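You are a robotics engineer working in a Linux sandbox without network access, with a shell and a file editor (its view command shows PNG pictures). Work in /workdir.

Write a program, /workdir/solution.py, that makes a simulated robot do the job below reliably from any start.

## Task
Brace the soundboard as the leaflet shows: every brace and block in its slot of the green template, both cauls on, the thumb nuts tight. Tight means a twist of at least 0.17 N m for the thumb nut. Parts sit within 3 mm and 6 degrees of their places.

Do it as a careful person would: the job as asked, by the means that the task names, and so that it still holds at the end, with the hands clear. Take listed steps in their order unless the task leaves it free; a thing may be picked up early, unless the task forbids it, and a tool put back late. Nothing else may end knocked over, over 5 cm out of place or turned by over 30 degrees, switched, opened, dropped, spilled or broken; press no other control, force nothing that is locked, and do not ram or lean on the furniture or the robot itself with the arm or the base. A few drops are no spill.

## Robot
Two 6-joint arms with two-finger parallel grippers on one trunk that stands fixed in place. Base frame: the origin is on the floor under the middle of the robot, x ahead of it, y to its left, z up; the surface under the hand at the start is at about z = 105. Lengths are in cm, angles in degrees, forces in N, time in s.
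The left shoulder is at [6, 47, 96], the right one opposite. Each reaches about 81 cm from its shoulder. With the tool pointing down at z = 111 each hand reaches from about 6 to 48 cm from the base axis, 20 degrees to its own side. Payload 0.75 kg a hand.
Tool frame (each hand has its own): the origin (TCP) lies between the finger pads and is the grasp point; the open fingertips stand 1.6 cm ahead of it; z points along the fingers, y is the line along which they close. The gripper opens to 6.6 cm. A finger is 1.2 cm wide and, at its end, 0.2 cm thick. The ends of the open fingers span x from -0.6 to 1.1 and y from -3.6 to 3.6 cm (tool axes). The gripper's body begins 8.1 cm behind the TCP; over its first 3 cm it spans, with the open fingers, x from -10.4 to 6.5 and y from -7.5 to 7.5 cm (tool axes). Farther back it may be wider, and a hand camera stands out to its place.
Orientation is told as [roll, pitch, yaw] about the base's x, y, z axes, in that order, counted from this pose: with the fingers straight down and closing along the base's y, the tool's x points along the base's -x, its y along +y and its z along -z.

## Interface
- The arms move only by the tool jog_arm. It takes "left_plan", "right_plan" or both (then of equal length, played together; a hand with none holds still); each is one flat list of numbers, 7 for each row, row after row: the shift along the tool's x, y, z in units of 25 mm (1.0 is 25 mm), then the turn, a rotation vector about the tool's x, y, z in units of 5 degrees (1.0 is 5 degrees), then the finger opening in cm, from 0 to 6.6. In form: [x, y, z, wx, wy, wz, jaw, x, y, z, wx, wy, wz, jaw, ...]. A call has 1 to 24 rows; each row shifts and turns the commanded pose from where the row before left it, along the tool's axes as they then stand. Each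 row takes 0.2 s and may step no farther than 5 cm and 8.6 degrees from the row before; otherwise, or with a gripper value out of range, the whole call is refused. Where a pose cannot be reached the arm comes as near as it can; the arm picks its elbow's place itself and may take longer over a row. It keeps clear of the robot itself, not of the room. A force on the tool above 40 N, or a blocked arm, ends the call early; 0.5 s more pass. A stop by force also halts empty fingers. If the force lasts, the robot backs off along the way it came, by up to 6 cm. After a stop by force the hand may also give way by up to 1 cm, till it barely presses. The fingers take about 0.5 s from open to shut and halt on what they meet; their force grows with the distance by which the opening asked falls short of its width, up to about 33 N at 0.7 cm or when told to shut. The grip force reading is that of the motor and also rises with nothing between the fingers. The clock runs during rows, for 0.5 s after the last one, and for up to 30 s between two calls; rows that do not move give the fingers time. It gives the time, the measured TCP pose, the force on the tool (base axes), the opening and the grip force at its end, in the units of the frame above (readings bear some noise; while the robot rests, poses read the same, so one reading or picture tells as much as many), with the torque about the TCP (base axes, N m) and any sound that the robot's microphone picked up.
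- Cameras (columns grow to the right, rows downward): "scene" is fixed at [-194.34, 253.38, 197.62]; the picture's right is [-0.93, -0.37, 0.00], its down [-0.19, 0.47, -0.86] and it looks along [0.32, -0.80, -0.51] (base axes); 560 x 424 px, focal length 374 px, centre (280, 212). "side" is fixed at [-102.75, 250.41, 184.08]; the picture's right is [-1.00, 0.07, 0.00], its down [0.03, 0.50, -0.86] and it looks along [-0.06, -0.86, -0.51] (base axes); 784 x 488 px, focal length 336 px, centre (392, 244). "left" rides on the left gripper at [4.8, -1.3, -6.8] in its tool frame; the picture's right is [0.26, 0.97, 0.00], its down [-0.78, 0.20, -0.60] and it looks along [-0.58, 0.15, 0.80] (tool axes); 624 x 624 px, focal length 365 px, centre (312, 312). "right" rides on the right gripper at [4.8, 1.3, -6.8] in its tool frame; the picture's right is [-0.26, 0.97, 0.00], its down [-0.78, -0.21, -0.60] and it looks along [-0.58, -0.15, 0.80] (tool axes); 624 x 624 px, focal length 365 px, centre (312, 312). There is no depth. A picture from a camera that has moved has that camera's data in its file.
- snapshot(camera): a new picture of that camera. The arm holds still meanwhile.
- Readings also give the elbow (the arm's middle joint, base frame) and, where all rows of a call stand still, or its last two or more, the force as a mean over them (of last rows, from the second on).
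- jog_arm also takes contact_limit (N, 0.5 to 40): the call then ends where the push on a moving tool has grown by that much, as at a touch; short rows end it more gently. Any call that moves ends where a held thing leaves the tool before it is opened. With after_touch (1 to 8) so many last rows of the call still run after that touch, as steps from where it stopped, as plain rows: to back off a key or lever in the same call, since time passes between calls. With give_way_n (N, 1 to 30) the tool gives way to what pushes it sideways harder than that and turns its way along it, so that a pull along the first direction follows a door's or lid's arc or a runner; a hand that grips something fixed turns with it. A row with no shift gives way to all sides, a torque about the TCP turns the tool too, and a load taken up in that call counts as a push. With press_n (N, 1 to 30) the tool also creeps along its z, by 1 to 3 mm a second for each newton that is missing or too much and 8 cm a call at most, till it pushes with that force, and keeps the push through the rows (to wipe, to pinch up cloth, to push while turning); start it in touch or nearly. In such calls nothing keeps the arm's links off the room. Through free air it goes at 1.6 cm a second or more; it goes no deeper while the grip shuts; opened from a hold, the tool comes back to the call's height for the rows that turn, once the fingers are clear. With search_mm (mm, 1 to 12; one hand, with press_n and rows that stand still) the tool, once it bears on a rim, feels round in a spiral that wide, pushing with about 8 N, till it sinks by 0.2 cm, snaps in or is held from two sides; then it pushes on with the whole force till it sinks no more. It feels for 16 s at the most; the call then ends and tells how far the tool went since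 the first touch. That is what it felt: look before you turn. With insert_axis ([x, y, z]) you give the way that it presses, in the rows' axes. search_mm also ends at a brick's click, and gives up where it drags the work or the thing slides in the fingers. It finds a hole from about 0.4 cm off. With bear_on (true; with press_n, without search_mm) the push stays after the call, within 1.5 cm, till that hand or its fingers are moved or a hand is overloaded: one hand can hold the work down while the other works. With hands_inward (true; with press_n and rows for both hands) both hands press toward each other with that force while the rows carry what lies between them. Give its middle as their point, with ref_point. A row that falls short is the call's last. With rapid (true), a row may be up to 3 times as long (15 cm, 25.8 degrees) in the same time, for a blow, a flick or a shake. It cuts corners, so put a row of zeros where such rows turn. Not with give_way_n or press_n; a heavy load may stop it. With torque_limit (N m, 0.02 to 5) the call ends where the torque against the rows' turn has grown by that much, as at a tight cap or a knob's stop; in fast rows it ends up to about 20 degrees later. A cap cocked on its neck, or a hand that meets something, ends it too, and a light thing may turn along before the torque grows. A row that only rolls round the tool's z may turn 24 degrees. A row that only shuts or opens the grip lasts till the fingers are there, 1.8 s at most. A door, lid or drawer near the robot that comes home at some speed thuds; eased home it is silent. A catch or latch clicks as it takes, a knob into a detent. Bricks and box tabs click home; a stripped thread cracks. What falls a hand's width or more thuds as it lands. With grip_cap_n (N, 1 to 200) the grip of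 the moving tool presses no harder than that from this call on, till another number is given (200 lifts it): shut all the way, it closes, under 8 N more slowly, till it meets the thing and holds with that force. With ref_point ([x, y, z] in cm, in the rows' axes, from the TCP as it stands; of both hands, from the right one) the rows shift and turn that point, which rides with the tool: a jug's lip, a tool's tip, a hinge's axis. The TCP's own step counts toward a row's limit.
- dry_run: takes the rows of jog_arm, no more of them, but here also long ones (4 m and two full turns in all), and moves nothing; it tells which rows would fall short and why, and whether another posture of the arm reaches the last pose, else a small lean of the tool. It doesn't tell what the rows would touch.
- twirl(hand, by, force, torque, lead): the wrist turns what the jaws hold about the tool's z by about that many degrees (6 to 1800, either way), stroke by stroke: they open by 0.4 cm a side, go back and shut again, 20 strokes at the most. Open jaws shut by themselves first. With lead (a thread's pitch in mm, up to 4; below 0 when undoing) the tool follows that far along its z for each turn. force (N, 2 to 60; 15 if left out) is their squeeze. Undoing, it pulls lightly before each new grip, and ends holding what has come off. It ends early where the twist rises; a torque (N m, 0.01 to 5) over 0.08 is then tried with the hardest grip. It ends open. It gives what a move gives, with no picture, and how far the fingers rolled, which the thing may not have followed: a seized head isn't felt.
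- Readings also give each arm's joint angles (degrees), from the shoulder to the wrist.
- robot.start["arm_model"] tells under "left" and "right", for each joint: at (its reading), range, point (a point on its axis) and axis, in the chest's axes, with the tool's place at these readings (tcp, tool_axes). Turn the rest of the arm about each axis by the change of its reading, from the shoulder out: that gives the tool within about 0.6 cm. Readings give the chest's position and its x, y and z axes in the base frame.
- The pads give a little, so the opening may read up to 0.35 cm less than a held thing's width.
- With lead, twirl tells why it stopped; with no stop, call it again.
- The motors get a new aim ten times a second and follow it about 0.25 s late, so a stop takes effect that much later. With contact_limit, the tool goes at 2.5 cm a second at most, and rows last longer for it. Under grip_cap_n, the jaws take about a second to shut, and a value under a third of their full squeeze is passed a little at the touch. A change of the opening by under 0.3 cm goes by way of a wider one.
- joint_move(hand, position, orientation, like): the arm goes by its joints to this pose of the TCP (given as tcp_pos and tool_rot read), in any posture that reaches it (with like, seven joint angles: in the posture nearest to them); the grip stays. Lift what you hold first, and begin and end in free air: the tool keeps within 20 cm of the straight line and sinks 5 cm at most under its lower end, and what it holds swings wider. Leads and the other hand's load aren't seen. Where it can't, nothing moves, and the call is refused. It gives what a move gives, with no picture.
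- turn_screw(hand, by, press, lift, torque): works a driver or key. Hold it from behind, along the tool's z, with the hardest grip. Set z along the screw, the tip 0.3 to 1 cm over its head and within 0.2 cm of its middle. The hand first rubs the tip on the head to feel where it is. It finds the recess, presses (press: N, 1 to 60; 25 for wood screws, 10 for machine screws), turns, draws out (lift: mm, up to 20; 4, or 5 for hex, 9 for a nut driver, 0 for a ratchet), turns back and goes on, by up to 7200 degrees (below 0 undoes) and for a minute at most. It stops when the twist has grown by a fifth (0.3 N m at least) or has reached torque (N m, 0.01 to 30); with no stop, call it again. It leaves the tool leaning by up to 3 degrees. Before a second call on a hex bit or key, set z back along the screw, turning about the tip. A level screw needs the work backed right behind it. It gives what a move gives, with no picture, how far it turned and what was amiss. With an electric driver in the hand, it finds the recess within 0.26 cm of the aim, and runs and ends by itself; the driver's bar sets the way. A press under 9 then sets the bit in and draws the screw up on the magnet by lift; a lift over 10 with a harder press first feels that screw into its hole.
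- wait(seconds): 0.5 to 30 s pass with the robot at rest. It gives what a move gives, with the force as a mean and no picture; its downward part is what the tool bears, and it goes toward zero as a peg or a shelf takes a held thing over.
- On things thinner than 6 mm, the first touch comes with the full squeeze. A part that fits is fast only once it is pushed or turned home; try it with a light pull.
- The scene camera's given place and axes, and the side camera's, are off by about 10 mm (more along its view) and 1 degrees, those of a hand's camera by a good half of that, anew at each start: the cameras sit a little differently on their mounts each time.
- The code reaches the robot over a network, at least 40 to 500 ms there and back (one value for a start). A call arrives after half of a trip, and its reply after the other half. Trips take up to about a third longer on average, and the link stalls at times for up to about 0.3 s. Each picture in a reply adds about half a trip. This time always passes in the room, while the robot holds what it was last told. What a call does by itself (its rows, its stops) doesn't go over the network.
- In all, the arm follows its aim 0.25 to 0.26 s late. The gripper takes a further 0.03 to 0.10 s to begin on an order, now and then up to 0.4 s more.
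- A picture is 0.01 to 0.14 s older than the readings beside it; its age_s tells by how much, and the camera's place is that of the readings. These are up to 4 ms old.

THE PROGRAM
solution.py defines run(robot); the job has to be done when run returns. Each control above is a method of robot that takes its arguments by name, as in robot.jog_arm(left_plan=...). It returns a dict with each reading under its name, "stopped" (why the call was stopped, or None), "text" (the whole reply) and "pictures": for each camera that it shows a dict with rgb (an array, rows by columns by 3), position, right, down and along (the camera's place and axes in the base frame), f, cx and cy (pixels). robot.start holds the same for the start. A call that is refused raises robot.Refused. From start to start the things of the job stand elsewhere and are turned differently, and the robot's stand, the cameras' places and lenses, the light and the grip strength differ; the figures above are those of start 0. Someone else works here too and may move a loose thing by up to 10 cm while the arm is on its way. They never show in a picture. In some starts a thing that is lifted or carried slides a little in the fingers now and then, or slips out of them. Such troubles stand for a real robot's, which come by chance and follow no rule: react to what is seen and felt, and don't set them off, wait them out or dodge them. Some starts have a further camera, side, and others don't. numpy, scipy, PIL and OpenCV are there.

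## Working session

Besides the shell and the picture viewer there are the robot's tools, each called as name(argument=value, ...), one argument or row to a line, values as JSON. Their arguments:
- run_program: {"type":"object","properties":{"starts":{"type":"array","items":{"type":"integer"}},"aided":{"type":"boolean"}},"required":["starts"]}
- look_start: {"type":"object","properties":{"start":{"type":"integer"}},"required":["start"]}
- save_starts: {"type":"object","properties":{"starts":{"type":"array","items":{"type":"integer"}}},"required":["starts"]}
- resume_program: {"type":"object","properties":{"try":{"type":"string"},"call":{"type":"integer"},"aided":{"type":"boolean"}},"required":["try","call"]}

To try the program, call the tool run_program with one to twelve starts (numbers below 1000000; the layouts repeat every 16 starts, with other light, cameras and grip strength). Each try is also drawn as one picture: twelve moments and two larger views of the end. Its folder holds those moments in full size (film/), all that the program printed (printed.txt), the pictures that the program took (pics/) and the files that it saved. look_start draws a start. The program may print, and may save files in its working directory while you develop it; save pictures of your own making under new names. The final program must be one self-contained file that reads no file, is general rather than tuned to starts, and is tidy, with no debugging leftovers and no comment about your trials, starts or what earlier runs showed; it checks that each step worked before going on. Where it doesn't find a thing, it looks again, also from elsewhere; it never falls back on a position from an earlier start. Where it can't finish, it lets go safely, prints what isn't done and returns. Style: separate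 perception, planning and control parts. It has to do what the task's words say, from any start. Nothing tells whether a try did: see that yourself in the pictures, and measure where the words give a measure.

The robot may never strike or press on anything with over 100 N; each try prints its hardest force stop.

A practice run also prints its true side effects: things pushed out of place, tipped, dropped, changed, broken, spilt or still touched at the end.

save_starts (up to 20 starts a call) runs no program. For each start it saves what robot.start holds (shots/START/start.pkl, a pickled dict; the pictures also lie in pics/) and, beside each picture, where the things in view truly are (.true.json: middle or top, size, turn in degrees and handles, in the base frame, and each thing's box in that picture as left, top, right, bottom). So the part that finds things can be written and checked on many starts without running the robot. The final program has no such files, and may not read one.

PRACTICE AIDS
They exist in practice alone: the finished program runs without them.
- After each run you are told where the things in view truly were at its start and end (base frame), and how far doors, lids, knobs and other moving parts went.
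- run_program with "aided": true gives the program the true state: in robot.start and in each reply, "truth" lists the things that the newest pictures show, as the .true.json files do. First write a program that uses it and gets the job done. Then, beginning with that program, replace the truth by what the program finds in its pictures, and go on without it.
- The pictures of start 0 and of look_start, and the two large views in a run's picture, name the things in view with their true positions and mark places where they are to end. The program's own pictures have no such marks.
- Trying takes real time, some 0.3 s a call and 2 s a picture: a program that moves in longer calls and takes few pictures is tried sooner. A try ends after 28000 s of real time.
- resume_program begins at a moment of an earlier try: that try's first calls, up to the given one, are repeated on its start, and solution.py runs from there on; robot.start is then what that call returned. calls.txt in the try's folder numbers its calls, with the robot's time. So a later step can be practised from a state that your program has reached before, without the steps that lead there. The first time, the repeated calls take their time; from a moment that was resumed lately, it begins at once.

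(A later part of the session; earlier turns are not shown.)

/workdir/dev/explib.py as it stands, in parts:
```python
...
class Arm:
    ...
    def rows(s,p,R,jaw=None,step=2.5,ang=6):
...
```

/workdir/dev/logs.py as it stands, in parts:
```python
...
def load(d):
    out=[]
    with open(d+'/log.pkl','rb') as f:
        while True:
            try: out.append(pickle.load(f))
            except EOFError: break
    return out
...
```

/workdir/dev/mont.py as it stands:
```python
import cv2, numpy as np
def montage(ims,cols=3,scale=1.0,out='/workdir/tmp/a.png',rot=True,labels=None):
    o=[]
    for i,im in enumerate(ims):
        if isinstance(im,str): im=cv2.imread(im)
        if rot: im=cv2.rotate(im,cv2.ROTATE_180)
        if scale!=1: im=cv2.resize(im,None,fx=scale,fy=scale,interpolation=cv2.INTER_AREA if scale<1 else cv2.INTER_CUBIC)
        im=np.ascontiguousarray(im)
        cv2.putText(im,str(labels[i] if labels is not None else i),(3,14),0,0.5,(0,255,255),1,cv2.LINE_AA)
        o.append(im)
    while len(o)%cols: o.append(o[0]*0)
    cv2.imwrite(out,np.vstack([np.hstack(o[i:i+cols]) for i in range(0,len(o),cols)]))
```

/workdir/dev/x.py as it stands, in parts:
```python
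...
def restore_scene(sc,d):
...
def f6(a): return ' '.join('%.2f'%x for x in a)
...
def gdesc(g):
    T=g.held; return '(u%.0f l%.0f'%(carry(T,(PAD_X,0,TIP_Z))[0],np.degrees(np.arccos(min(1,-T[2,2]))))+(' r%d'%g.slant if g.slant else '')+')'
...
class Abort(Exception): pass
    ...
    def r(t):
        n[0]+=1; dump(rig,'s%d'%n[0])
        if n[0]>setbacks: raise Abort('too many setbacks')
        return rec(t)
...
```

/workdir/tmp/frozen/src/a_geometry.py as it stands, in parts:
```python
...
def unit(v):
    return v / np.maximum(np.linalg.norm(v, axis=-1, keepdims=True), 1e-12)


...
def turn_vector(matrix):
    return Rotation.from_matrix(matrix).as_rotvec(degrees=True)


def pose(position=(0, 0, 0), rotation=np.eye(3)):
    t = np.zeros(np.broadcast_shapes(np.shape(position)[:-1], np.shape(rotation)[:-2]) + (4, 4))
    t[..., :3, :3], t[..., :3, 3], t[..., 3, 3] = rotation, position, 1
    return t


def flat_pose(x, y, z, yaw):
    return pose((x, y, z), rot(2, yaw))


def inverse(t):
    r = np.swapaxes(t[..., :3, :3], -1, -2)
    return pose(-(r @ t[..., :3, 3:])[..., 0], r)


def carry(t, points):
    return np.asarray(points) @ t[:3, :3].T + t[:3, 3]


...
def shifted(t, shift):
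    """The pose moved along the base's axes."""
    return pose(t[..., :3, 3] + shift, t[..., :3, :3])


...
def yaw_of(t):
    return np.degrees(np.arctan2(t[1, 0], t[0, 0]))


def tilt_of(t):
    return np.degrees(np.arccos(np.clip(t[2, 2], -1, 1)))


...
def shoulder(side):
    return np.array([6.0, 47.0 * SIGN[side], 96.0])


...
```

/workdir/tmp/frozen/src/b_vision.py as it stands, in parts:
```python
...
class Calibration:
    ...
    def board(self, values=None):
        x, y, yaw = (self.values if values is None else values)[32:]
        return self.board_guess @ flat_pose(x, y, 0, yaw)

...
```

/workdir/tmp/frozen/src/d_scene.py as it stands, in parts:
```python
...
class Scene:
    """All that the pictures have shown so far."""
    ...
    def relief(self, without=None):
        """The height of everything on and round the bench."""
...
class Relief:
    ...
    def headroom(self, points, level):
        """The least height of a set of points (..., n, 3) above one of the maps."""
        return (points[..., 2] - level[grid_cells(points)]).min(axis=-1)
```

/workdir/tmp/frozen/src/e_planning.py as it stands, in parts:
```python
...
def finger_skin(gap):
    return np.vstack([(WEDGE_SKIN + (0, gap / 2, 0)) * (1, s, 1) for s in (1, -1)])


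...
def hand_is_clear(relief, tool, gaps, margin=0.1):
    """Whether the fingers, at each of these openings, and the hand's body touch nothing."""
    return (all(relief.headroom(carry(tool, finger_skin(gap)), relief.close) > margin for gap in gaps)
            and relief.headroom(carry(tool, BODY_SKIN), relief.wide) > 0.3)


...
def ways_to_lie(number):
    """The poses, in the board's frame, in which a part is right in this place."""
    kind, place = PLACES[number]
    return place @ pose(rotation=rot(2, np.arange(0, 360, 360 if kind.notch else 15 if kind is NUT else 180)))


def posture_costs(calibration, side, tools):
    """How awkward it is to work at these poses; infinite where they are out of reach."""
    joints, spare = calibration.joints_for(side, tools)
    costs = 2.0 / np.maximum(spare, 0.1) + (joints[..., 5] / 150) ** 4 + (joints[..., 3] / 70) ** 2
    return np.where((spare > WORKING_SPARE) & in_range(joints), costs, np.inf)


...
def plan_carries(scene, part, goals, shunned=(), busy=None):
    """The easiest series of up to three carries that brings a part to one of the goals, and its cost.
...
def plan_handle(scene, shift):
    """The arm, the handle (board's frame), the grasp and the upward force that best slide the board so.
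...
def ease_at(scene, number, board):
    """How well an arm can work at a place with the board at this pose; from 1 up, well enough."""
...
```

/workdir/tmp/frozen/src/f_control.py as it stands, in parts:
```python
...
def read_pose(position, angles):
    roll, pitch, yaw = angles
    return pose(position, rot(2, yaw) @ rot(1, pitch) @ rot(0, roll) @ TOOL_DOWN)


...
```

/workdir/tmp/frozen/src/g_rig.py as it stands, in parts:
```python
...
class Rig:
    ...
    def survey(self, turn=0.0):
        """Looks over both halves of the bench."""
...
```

run_program(
  starts=[65,75,69,72],
  aided=true,
)

```text
start 65: the program ran to its end; ended at 444 s after 267 calls; force stops 0; side effects: none; picture: runs/036_start65/film.png
truly, at the start (base frame, cm): lower cross brace middle [45.7, 27.1, 80.8], turned 87.0 degrees; upper cross brace middle [73.7, 35.7, 80.8], turned -6.0 degrees; long tone bar middle [79.4, 56.4, 80.6], turned -169.0 degrees; short tone bar middle [75.0, 43.7, 80.6], turned 21.0 degrees; shoulder bar middle [56.6, 45.1, 80.8], turned 10.0 degrees; short brace middle [50.5, -46.9, 80.6], turned -62.0 degrees; finger brace middle [51.9, 49.4, 80.6], turned -4.0 degrees; short brace middle [61.5, 51.5, 80.6], turned -69.0 degrees; short brace middle [62.9, -29.5, 80.6], turned -16.0 degrees; neck block middle [62.5, -43.0, 83.0], turned 109.0 degrees; tail block middle [52.7, -34.9, 83.2], turned -85.0 degrees; walnut caul middle [65.6, -19.4, 80.7], turned 0.0 degrees; walnut caul middle [64.1, -24.8, 80.7], turned 4.0 degrees; thumb nut middle [75.7, -41.5, 80.7], turned 153.0 degrees; thumb nut middle [79.4, -31.8, 80.7], turned -173.0 degrees
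truly, at the end (base frame, cm): lower cross brace middle [57.8, 7.8, 83.1], turned -54.0 degrees; upper cross brace middle [61.5, 6.6, 83.1], turned -144.0 degrees; long tone bar middle [60.0, 16.2, 82.9], turned 150.0 degrees; short tone bar middle [64.2, 19.0, 82.9], turned -30.0 degrees; shoulder bar middle [57.8, -6.9, 83.1], turned -9.0 degrees; finger brace middle [64.1, 59.3, 80.6], turned -122.0 degrees; short brace middle [57.6, 59.5, 80.6], turned 64.0 degrees; finger brace middle [51.9, 49.4, 80.6], turned -4.0 degrees; short brace middle [61.5, 51.5, 80.6], turned -69.0 degrees; short brace middle [62.9, -29.5, 80.6], turned -16.0 degrees; neck block middle [62.5, -43.0, 83.0], turned 109.0 degrees; tail block middle [52.7, -34.9, 83.2], turned -85.0 degrees; walnut caul middle [65.6, -19.4, 80.7], turned -1.0 degrees; walnut caul middle [64.1, -24.8, 80.7], turned 4.0 degrees; thumb nut middle [75.7, -41.5, 80.7], turned 153.0 degrees; thumb nut middle [79.4, -31.8, 80.7], turned -173.0 degrees
FATAL too many setbacks
end 443.5 5 0

start 75: the program ran to its end; ended at 1787 s after 976 calls; force stops 0; side effects: none; picture: runs/036_start75/film.png
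truly, at the start (base frame, cm): lower cross brace middle [50.1, 24.6, 80.8], turned 0.0 degrees; upper cross brace middle [46.4, 51.4, 80.8], turned 18.0 degrees; long tone bar middle [41.2, 35.9, 80.6], turned 3.0 degrees; short tone bar middle [63.5, 34.2, 80.6], turned 75.0 degrees; shoulder bar middle [41.1, 31.0, 80.8], turned -11.0 degrees; finger brace middle [70.1, 22.1, 80.6], turned 176.0 degrees; short brace middle [54.1, 29.0, 80.6], turned -30.0 degrees; finger brace middle [40.6, 42.2, 80.6], turned -99.0 degrees; neck block middle [37.8, -45.6, 83.0], turned -18.0 degrees; tail block middle [36.9, -56.6, 83.2], turned -23.0 degrees; walnut caul middle [53.1, -29.6, 80.7], turned -1.0 degrees; walnut caul middle [48.0, -34.7, 80.7], turned 0.0 degrees; thumb nut middle [49.3, -59.7, 80.7], turned -110.0 degrees; thumb nut middle [31.8, -43.5, 80.7], turned -151.0 degrees; bracing board middle [50.0, -3.0, 83.3], turned -90.0 degrees
truly, at the end (base frame, cm): lower cross brace middle [45.2, -2.2, 83.1], turned -44.0 degrees; upper cross brace middle [49.0, -2.8, 83.1], turned -134.0 degrees; long tone bar middle [46.0, 6.3, 82.9], turned -20.0 degrees; short tone bar middle [49.5, 9.9, 82.9], turned 160.0 degrees; shoulder bar middle [47.6, -16.6, 83.1], turned -179.0 degrees; finger brace middle [41.2, -4.5, 82.9], turned 46.0 degrees; short brace middle [56.6, -0.1, 82.9], turned -44.0 degrees; short brace middle [38.3, -0.3, 82.9], turned 46.0 degrees; finger brace middle [53.8, -4.3, 82.9], turned -44.0 degrees; short brace middle [42.6, -13.5, 82.9], turned 91.0 degrees; short brace middle [52.6, -13.3, 82.9], turned -89.0 degrees; neck block middle [47.7, -20.6, 85.3], turned -89.0 degrees; tail block middle [47.2, 15.4, 85.5], turned 91.0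 degrees; walnut caul middle [47.6, -16.6, 84.6], turned 0.0 degrees; walnut caul middle [47.6, -4.4, 84.6], turned 0.0 degrees; thumb nut middle [33.9, -16.8, 86.0], turned -128.0 degrees
The soundboard is braced.
end 1786.5 19 4

start 69: the program ran to its end; ended at 2227 s after 1161 calls; force stops 0; side effects: none; picture: runs/036_start69/film.png
truly, at the start (base frame, cm): lower cross brace middle [49.3, 36.2, 80.8], turned 1.0 degrees; upper cross brace middle [52.8, 32.6, 80.8], turned 0.0 degrees; long tone bar middle [52.5, 50.0, 80.6], turned 170.0 degrees; short tone bar middle [65.5, 42.9, 80.6], turned 93.0 degrees; shoulder bar middle [45.7, 42.2, 80.8], turned 3.0 degrees; finger brace middle [67.6, 54.1, 80.6], turned -109.0 degrees; short brace middle [38.5, 49.2, 80.6], turned -89.0 degrees; short brace middle [44.7, -33.0, 80.6], turned 115.0 degrees; finger brace middle [34.4, 52.4, 80.6], turned -120.0 degrees; short brace middle [60.4, 44.1, 80.6], turned -68.0 degrees; short brace middle [63.4, -38.3, 80.6], turned -31.0 degrees; neck block middle [33.8, -44.9, 83.0], turned 83.0 degrees; tail block middle [55.2, -37.3, 83.2], turned 65.0 degrees; walnut caul middle [54.6, -20.6, 80.7], turned -1.0 degrees; walnut caul middle [60.0, -27.0, 80.7], turned -2.0 degrees; thumb nut middle [67.2, -32.0, 80.7], turned 168.0 degrees
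truly, at the end (base frame, cm): lower cross brace middle [44.9, 7.2, 83.1], turned -45.0 degrees; upper cross brace middle [48.8, 6.5, 83.1], turned -135.0 degrees; long tone bar middle [45.7, 15.7, 82.9], turned 159.0 degrees; short tone bar middle [49.3, 19.2, 82.9], turned 159.0 degrees; shoulder bar middle [47.3, -7.3, 83.1], turned 0.0 degrees; finger brace middle [40.9, 4.9, 82.9], turned 45.0 degrees; short brace middle [38.0, 9.0, 82.9], turned 45.0 degrees; short brace middle [42.3, -4.2, 82.9], turned -90.0 degrees; finger brace middle [53.6, 5.0, 82.9], turned 135.0 degrees; short brace middle [56.4, 9.2, 82.9], turned -45.0 degrees; short brace middle [52.3, -4.1, 82.9], turned 90.0 degrees; neck block middle [47.3, -11.4, 85.3], turned 90.0 degrees; tail block middle [47.1, 24.7, 85.5], turned -90.0 degrees; walnut caul middle [47.2, -7.5, 84.6], turned 0.0 degrees; walnut caul middle [47.1, 4.7, 84.6], turned 0.0 degrees; thumb nut middle [61.1, 5.0, 86.0], turned 128.0 degrees
The soundboard is braced.
end 2227.1 19 4

start 72: the program ran to its end; ended at 987 s after 548 calls; force stops 0; side effects: none; picture: runs/036_start72/film.png
truly, at the start (base frame, cm): lower cross brace middle [53.7, 33.2, 80.8], turned 6.0 degrees; upper cross brace middle [66.5, 57.6, 80.8], turned 166.0 degrees; long tone bar middle [38.5, 60.5, 80.6], turned 44.0 degrees; short tone bar middle [50.1, 49.0, 80.6], turned -11.0 degrees; shoulder bar middle [46.0, 44.7, 80.8], turned -3.0 degrees; finger brace middle [33.6, 47.6, 80.6], turned -74.0 degrees; short brace middle [63.8, 42.4, 80.6], turned -61.0 degrees; short brace middle [69.0, -36.4, 80.6], turned -160.0 degrees; finger brace middle [52.4, 41.2, 80.6], turned -2.0 degrees; short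 brace middle [75.0, 37.5, 80.6], turned -84.0 degrees; short brace middle [77.6, -34.8, 80.6], turned 161.0 degrees; neck block middle [51.2, -35.2, 83.0], turned -99.0 degrees; tail block middle [35.4, -30.4, 83.2], turned 50.0 degrees; walnut caul middle [50.0, -18.6, 80.7], turned -1.0 degrees; walnut caul middle [61.3, -26.0, 80.7], turned 10.0 degrees; thumb nut middle [30.5, -19.7, 80.7], turned 75.0 degrees
truly, at the end (base frame, cm): lower cross brace middle [41.5, 7.0, 83.1], turned -46.0 degrees; upper cross brace middle [45.4, 6.2, 83.1], turned -136.0 degrees; long tone bar middle [42.5, 15.4, 82.9], turned -22.0 degrees; short tone bar middle [46.2, 18.9, 82.9], turned -22.0 degrees; shoulder bar middle [43.6, -7.5, 83.1], turned -1.0 degrees; finger brace middle [37.4, 4.8, 82.9], turned -136.0 degrees; short brace middle [52.9, 8.9, 82.9], turned -46.0 degrees; short brace middle [34.6, 8.9, 82.9], turned -136.0 degrees; finger brace middle [50.2, 4.6, 82.9], turned -46.0 degrees; short brace middle [38.6, -4.2, 82.9], turned 90.0 degrees; short brace middle [48.6, -4.4, 82.9], turned -91.0 degrees; neck block middle [43.5, -11.7, 85.3], turned -91.0 degrees; tail block middle [44.0, 24.5, 85.5], turned 90.0 degrees; walnut caul middle [50.0, -18.6, 80.7], turned -1.0 degrees; walnut caul middle [43.6, 4.6, 84.6], turned -1.0 degrees; thumb nut middle [32.4, -40.5, 80.7], turned 92.0 degrees
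FATAL too many setbacks
end 986.5 14 0
```

```bash
cd /workdir; cat tmp/mockall.txt | grep mock | cut -c1-200; for r in 65 72 69 75; do echo == $r; grep -n "SETBACK\|FATAL\|SURPRISE" runs/036_start$r/notes.txt | cut -c1-200; done
```

```text
mock 0 63s real clock 1671 unplaced [] nuts [2202, 2201, 2202, 2201] board [-2.6 -1.2] []
mock 2 73s real clock 1726 unplaced [] nuts [2198, 2202, 2202, 2202] board [-2.6  0.6] []
mock 4 64s real clock 1730 unplaced [] nuts [2202, 2202, 2201, 2201] board [-2.7  0.4] []
mock 6 88s real clock 1914 unplaced [] nuts [2202, 2201, 2201, 2202] board [-2.  -0.7] []
mock 7 48s real clock 835 unplaced ['caul', 'thumb nut', 'thumb nut', 'thumb nut', 'thumb nut'] nuts [0, 0, 0, 0] board [-5.6 -1.1] []
mock 8 65s real clock 1709 unplaced [] nuts [2201, 2202, 2201, 2202] board [-2.8  0.3] []
mock 9 67s real clock 1726 unplaced [] nuts [2202, 2202, 2202, 2202] board [-1.9 -0.1] []
mock 10 70s real clock 1755 unplaced [] nuts [2201, 2200, 2201, 2201] board [-3.4  0. ] []
mock 12 69s real clock 1668 unplaced [] nuts [2201, 2200, 2201, 2202] board [-3.3 -0.9] []
mock 13 66s real clock 1634 unplaced [] nuts [2202, 2201, 2201, 2200] board [-2.  -0.3] []
mock 14 70s real clock 1711 unplaced [] nuts [2202, 2201, 2201, 2199] board [-3.3 -0.1] []
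mock 15 70s real clock 1703 unplaced [] nuts [2202, 2197, 2201, 2201] board [-2.6  0.6] []
== 65
56:  SURPRISE
242:SETBACK Setback("the finger brace can't be brought to its place") 430.4 
246:SETBACK Setback("the finger brace can't be brought to its place") 433.7 
250:SETBACK Setback("the finger brace can't be brought to its place") 435.6 
254:SETBACK Setback("the finger brace can't be brought to its place") 437.6 
258:SETBACK Setback("the finger brace can't be brought to its place") 439.6 
262:SETBACK Setback("the finger brace can't be brought to its place") 441.5 
266:SETBACK Setback("the finger brace can't be brought to its place") 443.5 
268:FATAL too many setbacks
== 72
376:SETBACK Setback('the fingers missed the short brace') 712.4 
537:SETBACK Setback("the caul can't be brought to its place") 976.8 
541:SETBACK Setback("the caul can't be brought to its place") 979.4 
545:SETBACK Setback("the caul can't be brought to its place") 981.2 
549:SETBACK Setback("the caul can't be brought to its place") 982.9 
553:SETBACK Setback("the caul can't be brought to its place") 984.7 
557:SETBACK Setback("the caul can't be brought to its place") 986.5 
559:FATAL too many setbacks
== 69
493:SETBACK Setback("the short brace didn't go into its place") 965.1 
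== 75
96:  SURPRISE
101:  SURPRISE
177:  SURPRISE
184:  SURPRISE
```

```bash
cd /workdir; sed -n 44,62p runs/036_start65/notes.txt | cut -c1-170; sed -n 236,243p runs/036_start65/notes.txt | cut -c1-170; cat > dev/t_why.py <<'E'
"""why no carry: t_why.py dump place"""
import sys; sys.path.insert(0,'/workdir/dev')
from rv import *
sc=Scene(); restore_scene(sc,pickle.load(open(sys.argv[1],'rb'))); n=int(sys.argv[2]); kind=PLACES[n][0]; G=GRASPS[kind]
print('board',f6(sc.board[:2,3]),'%.1f'%yaw_of(sc.board),'home',f6(sc.home[:2,3]),'ease %.2f'%ease_at(sc,n,sc.board))
for p in [q for q in sc.parts if q.kind is kind and not q.placed]:
    rel=sc.relief(p); print(p.kind.name,f6(p.pose[:3,3]),'%.0f'%yaw_of(p.pose),'in board frame',f6((inverse(sc.board)@p.pose)[:2,3]))
    for name,ats,attr in (('take',[p.pose],'tool'),('put',sc.board@ways_to_lie(n),'held')):
      for side in SIDES:
        ok=[(at,G[i]) for at in ats for i in np.flatnonzero(np.isfinite(posture_costs(sc.calibration,side,at@np.array([getattr(g,attr) for g in G])))) if name=='take' or not G[i].slant]
        H=[(min(rel.headroom(carry(at@getattr(g,attr),finger_skin(gap)),rel.close) for gap in (g.width+.4,g.opening)),rel.headroom(carry(at@getattr(g,attr),BODY_SKIN),rel.wide),gdesc(g)) for at,g in ok]
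        good=[h for h in H if h[0]>.1 and h[1]>.3]
        print(' ',name,side,len(ok),len(good),[('%.2f %.2f %s'%h) for h in sorted(H,key=lambda h:-min(h[0]-.1,h[1]-.3))[:3]])
    t=time.time(); r=plan_carries(sc,p,sc.board@ways_to_lie(n)); print('  plan',r[1],r[0] and [c.side+gdesc(c.grasp) for c in r[0]],'%.1fs'%(time.time()-t))
E
cd dev; python t_why.py ../runs/036_start65/fail.pkl 5; python t_why.py ../runs/036_start72/fail.pkl 14; python t_why.py ../tmp/mock7/fail.pkl 14; grep -m2 SETB ../tmp/mock7/notes.txt
```

```text
   opened -0.00 -0.01 0.00
  board -0.01 -0.09 -0.08 0.06 -0.05 0.07 
  pic 58
   drag -5.62 0.05 0.00 0.00 0.0 1.46 [-4.2 -1.6  2.3] ([65.0, 7.0, 83.3], -90.0, 80.0)
   drag -5.22 0.17 -0.52 0.63 0.0 1.47 [ 20.1  14.4 -10. ] ([64.7, 6.8, 83.3], -90.0, 80.0)
   drag -4.59 0.35 -0.73 1.24 0.0 1.46 [18.8 13.5 -7.7] ([64.2, 6.6, 83.3], -91.0, 80.0)
   drag -3.87 0.34 -0.88 1.79 0.0 1.47 [19.9 10.8 -7.2] ([63.7, 6.4, 83.3], -92.0, 80.0)
   drag -3.10 0.30 -1.03 2.29 0.0 1.47 [19.4 10.9 -5. ] ([63.2, 6.2, 83.3], -93.0, 80.0)
   drag -2.13 0.19 -1.08 2.57 0.0 1.47 [19.4  8.1 -4.8] ([62.6, 6.0, 83.3], -94.0, 80.0)
   drag -1.22 0.04 -1.27 2.79 0.0 1.47 [19.   8.2 -3.5] ([61.9, 5.9, 83.3], -95.0, 80.0)
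   drag -0.43 -0.08 -1.43 2.81 0.0 1.47 [18.5  6.8 -3.3] ([61.3, 5.8, 83.3], -96.0, 80.0)
  board -0.88 -0.38 -1.13 0.78 5.65 -2.39 rough
  SURPRISE
  pic 72
  board 0.04 0.02 0.05 -0.07 -0.14 0.09 
  pic 75
   drag -1.95 1.35 0.00 0.00 0.0 1.49 [-11.2   9.4  -0.4] [65.6, -19.4, 80.7] y-1 t0 [80.0, 81.4]
   drag -1.49 0.70 -0.39 -0.35 0.0 1.49 [ 18.6 -14.7  -7.4] [65.6, -19.4, 80.7] y-1 t0 [80.0, 81.4]
   drag -0.99 0.11 -0.76 -0.90 0.0 1.49 [ 19.9 -16.2  -3.9] [65.6, -19.4, 80.7] y-1 t0 [80.0, 81.4]
  board 0.06 -0.01 0.01 -0.01 -0.05 -0.09 
  pic 255
  inplace 1 -0.07 -0.00 -0.03 -0.13 0.05 0.10 rise 0.04 doubt 0.07 a 0.96
  confirm 0.04 TRUE foot 82.3 tilt 0
DUMP p4 call 255 clock 430.4
 berth 5 None
SETBACK Setback("the finger brace can't be brought to its place") 430.4 
DUMP s1 call 255 clock 430.4
board 60.51 7.06 -9.1 home 65.35 7.21 ease 1.15
finger brace 52.47 49.21 80.00 176 in board frame -14.58 40.36
  take left 82 82 ['0.68 7.26 (u0 l10)', '0.68 8.15 (u0 l5)', '0.68 8.88 (u0 l0)']
  take right 0 0 []
  put left 4 0 ['0.33 -0.01 (u0 l50)', '0.33 -0.01 (u0 l50)', '0.33 -0.88 (u0 l55)']
  put right 0 0 []
  plan inf None 0.2s
finger brace 64.64 59.09 80.00 58 in board frame -4.12 52.03
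  take left 52 47 ['0.68 6.47 (u0 l10)', '0.68 4.40 (u0 l25)', '0.68 3.63 (u0 l30)']
  take right 0 0 []
  put left 4 0 ['0.33 -0.01 (u0 l50)', '0.33 -0.01 (u0 l50)', '0.33 -0.88 (u0 l55)']
  put right 0 0 []
  plan inf None 0.2s
board 43.39 6.46 -0.8 home 49.68 7.38 ease 13.32
caul 49.62 -18.71 80.00 178 in board frame 6.58 -25.09
  take left 0 0 []
  take right 286 0 ['-1.26 -0.53 (u-2 l15)', '-1.26 6.17 (u-1 l15)', '-1.26 0.61 (u3 l15)']
  put left 68 32 ['1.62 3.67 (u-8 l25)', '1.62 4.82 (u-8 l30)', '1.62 4.34 (u-8 l35)']
  put right 528 166 ['1.62 4.21 (u-8 l10)', '1.62 4.74 (u-8 l5)', '1.62 5.67 (u-8 l0)']
  plan inf None 0.5s
board 49.42 1.39 0.0 home 54.97 2.51 ease 15.08
caul 52.10 -24.29 80.00 179 in board frame 2.68 -25.68
  take left 0 0 []
  take right 284 0 ['-0.20 4.15 (u-8 l15)', '-0.20 4.79 (u-8 l10)', '-0.20 5.49 (u-4 l10)']
  put left 0 0 []
  put right 480 154 ['1.62 4.21 (u-8 l10)', '1.62 4.79 (u-8 l5)', '1.62 5.67 (u-8 l0)']
  plan inf None 0.4s
SETBACK Setback("the caul can't be brought to its place") 824.8 
SETBACK Setback("the caul can't be brought to its place") 826.9 
```

```bash
cd /workdir; grep -h "berth.*\[" runs/03[1-6]*/notes.txt | head -20; grep -c "berth.*\[" runs/03[56]*/notes.txt; cat > dev/t_drag.py <<'E'
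"""hand yaw against board yaw in all drags of runs"""
import sys; sys.path.insert(0,'/workdir/dev')
from rv import *
for a in sys.argv[1:]:
  for d in sorted(glob.glob('../runs/'+a)):
    L=load(d); cur=None; out=[]
    def board(r):
        b=[x for x in r.get('truth') or [] if 'board' in x['name']]
        return b and np.r_[b[0]['centre'][:2],b[0]['yaw']]
    for i,(n,k,r) in enumerate(L):
        if n!='jog_arm': continue
        s='left' if 'left_plan' in k else 'right'; T=read_pose(r[s+'_tcp_pos'],r[s+'_tool_rot']); rows=np.reshape(k[s+'_plan'],(-1,7)); b=board(r)
        if rows[-1,6]==0 and len(rows)==1 and not cur: cur=dict(T=T,b=b,i=i,s=s,gap=r[s+'_finger_gap'],n=0,last=None)
        elif cur and rows[-1,6]==0 and len(rows)==3 and cur['n']>=0: cur['n']+=1; cur['last']=(T,b)
        elif cur:
            if cur['n']>1 and len(cur['b']) and len(cur['last'][1]) and np.linalg.norm((cur['last'][1]-cur['b'])[:2])>.7:
                T,b=cur['last']; D=T@inverse(cur['T'])
                out.append('%d %s gap%.1f lean%.0f n%d hand %s rot %s board %s'%(cur['i'],cur['s'][0],cur['gap'],180-tilt_of(cur['T']),cur['n'],f6((T-cur['T'])[:2,3]),np.round(turn_vector(D[:3,:3]),1),np.round(b-cur['b'],1)))
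            cur=None
    print(d[8:]); [print('  ',o) for o in out]
E
cd dev; python t_drag.py '036*' '035*' '034*'
```

```text
 berth 16 [49.49 -7.59  0.  ]
runs/035_start65/notes.txt:0
runs/035_start66/notes.txt:0
runs/035_start68/notes.txt:0
runs/035_start75/notes.txt:0
runs/036_start65/notes.txt:0
runs/036_start69/notes.txt:0
runs/036_start72/notes.txt:0
runs/036_start75/notes.txt:0
036_start65
   60 r gap1.5 lean20 n7 hand -5.17 0.11 rot [-0.6  0.3 -2.7] board [-3.7 -1.2 -6. ]
036_start69
   45 l gap1.5 lean9 n8 hand -4.93 -0.38 rot [ 1.5 -0.4  4.9] board [-4.8 -0.5  0. ]
036_start72
   45 l gap1.4 lean10 n9 hand -5.81 -0.45 rot [1.2 0.1 4.4] board [-5.8 -0.5  0. ]
036_start75
   46 r gap1.5 lean5 n8 hand -5.10 0.31 rot [-1.1  0.5 -4.3] board [-5.  0. -1.]
035_start65
035_start66
035_start68
   51 l gap1.4 lean12 n8 hand -5.44 -0.40 rot [1.5 0.2 4.5] board [-5.2 -0.4  0. ]
035_start75
   46 r gap1.5 lean5 n8 hand -5.30 0.46 rot [-1.   0.6 -4.2] board [-5.2  0.1 -1. ]
034_start24
   45 l gap1.5 lean10 n9 hand -5.85 -0.48 rot [1.4 0.2 4.5] board [-5.8 -0.4  0. ]
034_start32
034_start42
   46 l gap1.5 lean11 n9 hand -5.48 -0.37 rot [1.3 0.5 5.1] board [-5.4 -0.3  0. ]
034_start46
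   45 l gap1.5 lean10 n10 hand -5.39 -0.25 rot [1.8 0.1 5.4] board [-5.3 -0.4  0. ]
034_start47
   46 r gap1.5 lean4 n8 hand -4.83 0.30 rot [-1.1 -0.6 -4.7] board [-4.9  0.1 -1. ]
034_start49
   91 r gap1.5 lean20 n7 hand -5.09 -0.02 rot [-0.5  0.3 -2.7] board [-3.7 -1.4 -6. ]
   108 l gap1.4 lean10 n2 hand -1.07 1.43 rot [-0.4 -0.3  0.3] board [-1.1  0.8 -2. ]
034_start51
   46 r gap1.5 lean3 n8 hand -5.38 0.39 rot [-0.6  0.2 -4.2] board [-5.4  0.  -1. ]
034_start54
```

```bash
cd /workdir; grep -l "berth.*\[" runs/*/notes.txt; for r in runs/029* runs/03[0-3]*; do echo $r $(tail -1 $r/printed.txt | cut -c1-60) $(grep -c drag $r/notes.txt); done | tail -30; cat > /tmp/q.py <<'E'
import sys; sys.path.insert(0,'/workdir/dev')
from rv import *
sc=Scene(); restore_scene(sc,pickle.load(open('../runs/036_start65/survey.pkl','rb')))
sc.parts=[p for p in sc.parts if p.kind is not LOWER_CROSS]
shift=np.array([-5.6,0,0]); rel=sc.relief()
for x,y in STUDS[::2]:
  for side in SIDES:
    tools=sc.board@flat_pose(x,y,BOARD_Z,0)@np.array([g.tool for g in COLLAR_GRASPS])
    rock=1.5*unit((tools[:,:3,3]-shoulder(side))*(1,1,0))
    costs=sum(posture_costs(sc.calibration,side,shifted(tools,s*shift+rock)) for s in (0,1.05))+[g.cost for g in COLLAR_GRASPS]
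    costs[np.abs(tools[:,:3,1]@unit(shift))<.8]=np.inf
    print(x,y,side,[('%.1f'%costs[n],gdesc(COLLAR_GRASPS[n]),n//10*15-90,hand_is_clear(rel,tools[n],(2.3,3.2))) for n in np.argsort(costs)[:5]])
print(plan_handle(sc,shift)[:2])
E
cd dev; python /tmp/q.py; sed -n 30,46p ../runs/036_start65/notes.txt | cut -c1-150
```

```text
runs/032_start39/notes.txt
runs/029_start16 end 550.0 1 0 9
runs/029_start18 end 290.0 2 0 9
runs/029_start22 end 2304.0 18 2 9
runs/029_start24 end 409.0 1 0 10
runs/030_start32 end 986.9 1 0 9
runs/030_start35 end 561.4 3 0 9
runs/030_start39 end 2118.4 17 2 65
runs/030_start41 end 2118.5 19 4 17
runs/031_start17 7
runs/031_start20 8
runs/031_start42 4
runs/031_start43 3
runs/032_start32 end 2522.8 19 4 18
runs/032_start35 end 1251.9 12 0 9
runs/032_start39 end 2020.5 19 4 47
runs/032_start42 end 1064.5 1 0 11
runs/033_start16 end 193.6 2 10
runs/033_start24 end 656.2 1 10
runs/033_start32 end 367.5 2 9
runs/033_start42 end 287.7 2 10
runs/033_start45 end 240.6 2 9
runs/033_start46 end 508.1 2 11
runs/033_start47 end 606.4 1 9
runs/033_start50 end 292.4 2 10
  board -0.11 0.02 -0.09 0.01 0.16 -0.02 
  pic 43
  track ('-0.05 0.05 -0.09', '0.03 0.01 0.06', '0.95')
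  votes 1.00
 carry lower cross brace 46.14 26.94 80.80 l(u0 l5) t 62.8
  board None None
  pic 45
  track ('0.11 -0.10 0.20', '0.06 0.00 0.04', '0.92')
  pick miss -0.01 -0.04 -0.01 gap 0.81 after -0.03 -0.03 0.02
  board None None
  pic 51
  hold [0.05 -0.01 0.04 -0.11 0.05 0.15 | 0.90] [0.10 -0.02 0.06 -0.40 0.21 0.18 | 0.91]
   work7 0.02 0.03 0.02 -0.01 0.14 0.00 [ 2.7  0.2 10.4] T 80.0/0
   relaxed -0.00 -0.01 0.00
   opened -0.00 -0.01 0.00
  board -0.01 -0.09 -0.08 0.06 -0.05 0.07 
  pic 58Traceback (most recent call last):
  File "/tmp/q.py", line 12, in <module>
    print(x,y,side,[('%.1f'%costs[n],gdesc(COLLAR_GRASPS[n]),n//10*15-90,hand_is_clear(rel,tools[n],(2.3,3.2))) for n in np.argsort(costs)[:5]])
                                     ~~~~~^^^^^^^^^^^^^^^^^^
  File "<string>", line 67, in gdesc
  File "/workdir/src/a_geometry.py", line 70, in carry
    return np.asarray(points) @ t[:3, :3].T + t[:3, 3]
                                ~^^^^^^^^
TypeError: 'NoneType' object is not subscriptable
```

```bash
cd /workdir/dev; sed -i 's/gdesc(COLLAR_GRASPS\[n\])/n%10*5/' /tmp/q.py; python /tmp/q.py | sed 's/np.int64//g'; python t_drag.py '032*39' '030*39' '030*41' '032*32'; grep -n "drag" ../runs/032_start39/notes.txt | sed -n 9,47p | cut -c1-130
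```

```text
-13.8 -2.0 left [('1.3', (20), (-60), False), ('1.3', (25), (-60), False), ('1.6', (20), (-75), False), ('1.6', (25), (-75), False), ('1.6', (30), (-60), False)]
-13.8 -2.0 right [('2.8', (40), (60), False), ('3.1', (35), (60), False), ('3.1', (45), (60), False), ('3.6', (40), (75), False), ('3.9', (45), (75), False)]
-13.8 -14.2 left [('3.3', (45), (-60), False), ('3.3', (40), (-60), np.True_), ('4.3', (45), (-75), False), ('inf', (0), (-90), np.True_), ('inf', (20), (-90), False)]
-13.8 -14.2 right [('1.1', (20), (60), np.True_), ('1.2', (15), (60), np.True_), ('1.3', (25), (60), np.True_), ('1.3', (20), (75), np.True_), ('1.4', (15), (75), np.True_)]
('right', array([[  1. ,  -0. ,   0. , -13.8],
       [  0. ,   1. ,   0. , -14.2],
       [  0. ,   0. ,   1. ,  82. ],
       [  0. ,   0. ,   0. ,   1. ]]))
032_start39
   45 l gap1.5 lean10 n10 hand -5.51 -0.27 rot [1.5 0.3 5.3] board [-5.5 -0.3  0. ]
030_start39
   45 l gap1.4 lean10 n9 hand -5.15 -0.55 rot [-0.1 -2.1  5.1] board [-5.  -0.5  0. ]
030_start41
   45 l gap1.5 lean10 n8 hand -5.10 -0.32 rot [ 0.  -1.5  4.8] board [-5.  -0.4  0. ]
032_start32
40:   drag -2.24 0.05 -1.51 -5.80 0.0 1.48 [21.5 -7.  -2.9] ([51.7, 1.9, 83.3], -90.0, 80.0)
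41:   drag -1.09 0.17 -1.67 -5.75 0.0 1.48 [20.9 -6.4 -0.1] ([50.6, 1.8, 83.3], -90.0, 80.0)
42:   drag -0.05 0.27 -1.74 -5.39 0.0 1.51 [20.2 -5.  -0.2] ([49.5, 1.7, 83.3], -90.0, 80.0)
639:   drag -0.06 -9.00 0.00 0.00 0.0 2.11 [ 1.1  0.2 -2.2] [49.2, -12.1, 84.6] y0 t0 [83.9, 85.3]
640:   drag 0.12 -8.73 -0.57 -0.76 0.0 2.12 [16.3 24.6 -3.3] [49.1, -12.3, 84.6] y0 t0 [83.9, 85.3]
641:   drag 0.38 -8.30 -0.84 -1.60 0.0 2.12 [15.4 25.6 -2.7] [48.9, -12.7, 84.6] y0 t0 [83.9, 85.3]
642:   drag 0.54 -7.90 -1.02 -2.58 0.0 2.12 [12.  25.1 -1.3] [48.7, -13.1, 84.6] y0 t0 [83.9, 85.3]
643:   drag 0.64 -7.53 -1.18 -3.65 0.0 2.13 [10.8 25.8  0.6] [48.6, -13.5, 84.6] y0 t0 [83.9, 85.3]
644:   drag 0.68 -7.21 -1.33 -4.78 0.0 2.13 [ 6.7 25.3  0.6] [48.6, -13.8, 84.6] y0 t0 [83.9, 85.3]
645:   drag 0.61 -6.92 -1.57 -5.80 2.5 2.16 [ 3.7 26.7  0.4] [48.7, -14.1, 84.6] y0 t0 [83.9, 85.3]
646:   drag 0.58 -6.81 -1.95 -5.80 5.0 2.17 [ 0.6 25.5  0.2] [48.7, -14.2, 84.6] y0 t0 [83.9, 85.3]
647:   drag 0.52 -5.50 -1.49 -5.80 5.0 2.1 [ 2.8 25.8 -0.6] [48.8, -15.5, 84.6] y1 t0 [83.9, 85.3]
648:   drag 0.52 -5.48 -1.98 -5.80 7.5 2.17 [-4.2 19.6  0.2] [48.8, -15.6, 84.6] y1 t0 [83.9, 85.3]
654:   drag 0.77 -4.23 0.00 0.00 0.0 2.12 [-2.8 -3.2  2.9] [48.7, -16.9, 84.6] y1 t0 [83.9, 85.3]
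655:   drag 0.82 -4.13 -0.55 -0.97 0.0 2.11 [18.7 22.5 -8.3] [48.7, -16.9, 84.6] y1 t0 [83.9, 85.3]
656:   drag 0.95 -3.89 -0.89 -1.93 0.0 2.11 [14.4 22.7 -5.2] [48.5, -17.2, 84.6] y1 t0 [83.9, 85.3]
657:   drag 1.00 -3.76 -1.21 -3.00 0.0 2.11 [15.9 23.  -6.4] [48.5, -17.3, 84.6] y1 t0 [83.9, 85.3]
658:   drag 1.09 -3.47 -1.34 -4.04 0.0 2.12 [11.7 24.8 -6. ] [48.4, -17.6, 84.6] y1 t0 [83.9, 85.3]
659:   drag 1.10 -3.25 -1.46 -5.13 0.0 2.1 [10.4 26.2 -4.2] [48.4, -17.8, 84.6] y1 t0 [83.9, 85.3]
660:   drag 1.06 -2.92 -1.50 -5.80 2.5 2.1 [ 7.4 26.7 -2.6] [48.4, -18.1, 84.6] y1 t0 [83.9, 85.3]
661:   drag 1.02 -2.92 -1.75 -5.80 5.0 2.15 [ 2.4 23.4 -2.6] [48.4, -18.1, 84.6] y1 t0 [83.9, 85.3]
662:   drag 1.09 -1.99 -1.30 -5.80 5.0 2.16 [ 3.8 26.5 -2.4] [48.3, -19.1, 84.6] y1 t0 [83.9, 85.3]
663:   drag 0.83 -1.94 -1.52 -5.80 7.5 2.15 [-25.3  -2.5   1.6] [48.6, -19.2, 84.6] y1 t0 [83.9, 85.3]
664:   drag 0.85 -0.77 -0.97 -5.80 7.5 2.15 [ 2.  26.   1.5] [48.5, -20.3, 84.6] y1 t0 [83.9, 85.3]
665:   drag -0.27 -0.68 -1.46 -5.80 10.0 2.14 [-21.6  -5.2  -1.1] [49.6, -20.6, 84.6] y2 t0 [83.9, 85.3]
666:   drag -0.05 0.86 -0.74 -4.89 10.0 2.11 [ 6.  25.3  0.2] [49.4, -22.0, 84.6] y2 t0 [83.9, 85.3]
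877:   drag 3.29 10.46 0.00 0.00 0.0 2.11 [0.5 0.1 5.3] [49.9, -22.1, 84.6] y2 t0 [83.9, 85.3]
878:   drag 3.25 10.41 0.85 0.77 0.0 2.11 [-21.5 -16.5   7.5] [49.9, -22.1, 84.6] y2 t0 [83.9, 85.3]
879:   drag 2.62 10.14 1.06 1.68 0.0 2.11 [-19.5 -17.1   1.6] [50.5, -21.8, 84.6] y3 t0 [83.9, 85.3]
880:   drag 2.17 9.73 1.01 2.76 0.0 2.1 [-15.9 -19.   -0.5] [51.0, -21.3, 84.6] y3 t0 [83.9, 85.3]
881:   drag 1.86 9.13 0.78 3.84 0.0 2.1 [-13.1 -19.5  -1.3] [51.3, -20.8, 84.6] y3 t0 [83.9, 85.3]
882:   drag 1.71 8.23 0.46 4.66 0.0 2.1 [ -9.9 -20.6  -1.8] [51.4, -19.9, 84.6] y3 t0 [83.9, 85.3]
883:   drag 1.61 7.34 0.26 5.38 0.0 2.14 [-10.9 -23.5   4.9] [51.5, -19.0, 84.6] y3 t0 [83.9, 85.3]
884:   drag 1.60 6.15 0.10 5.65 0.0 2.14 [ -5.  -22.4  -3.8] [51.5, -17.9, 84.6] y2 t0 [83.9, 85.3]
885:   drag 1.43 4.93 0.01 5.74 0.0 2.14 [ -9.  -24.5   3.7] [51.7, -16.7, 84.6] y2 t0 [83.9, 85.3]
886:   drag 1.10 3.74 -0.06 5.77 0.0 2.14 [ -8.2 -22.6  -0.4] [52.0, -15.5, 84.6] y1 t0 [83.9, 85.3]
887:   drag 0.76 2.53 -0.12 5.76 0.0 2.14 [ -8.4 -22.2   1.5] [52.3, -14.3, 84.6] y1 t0 [83.9, 85.3]
888:   drag 0.36 1.28 -0.24 5.71 0.0 2.14 [-13.  -27.5   8.5] [52.6, -13.1, 84.6] y1 t0 [83.9, 85.3]
889:   drag 0.05 0.14 -0.35 5.61 0.0 2.14 [-11.5 -24.8   0.6] [52.9, -11.9, 84.6] y1 t0 [83.9, 85.3]
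```

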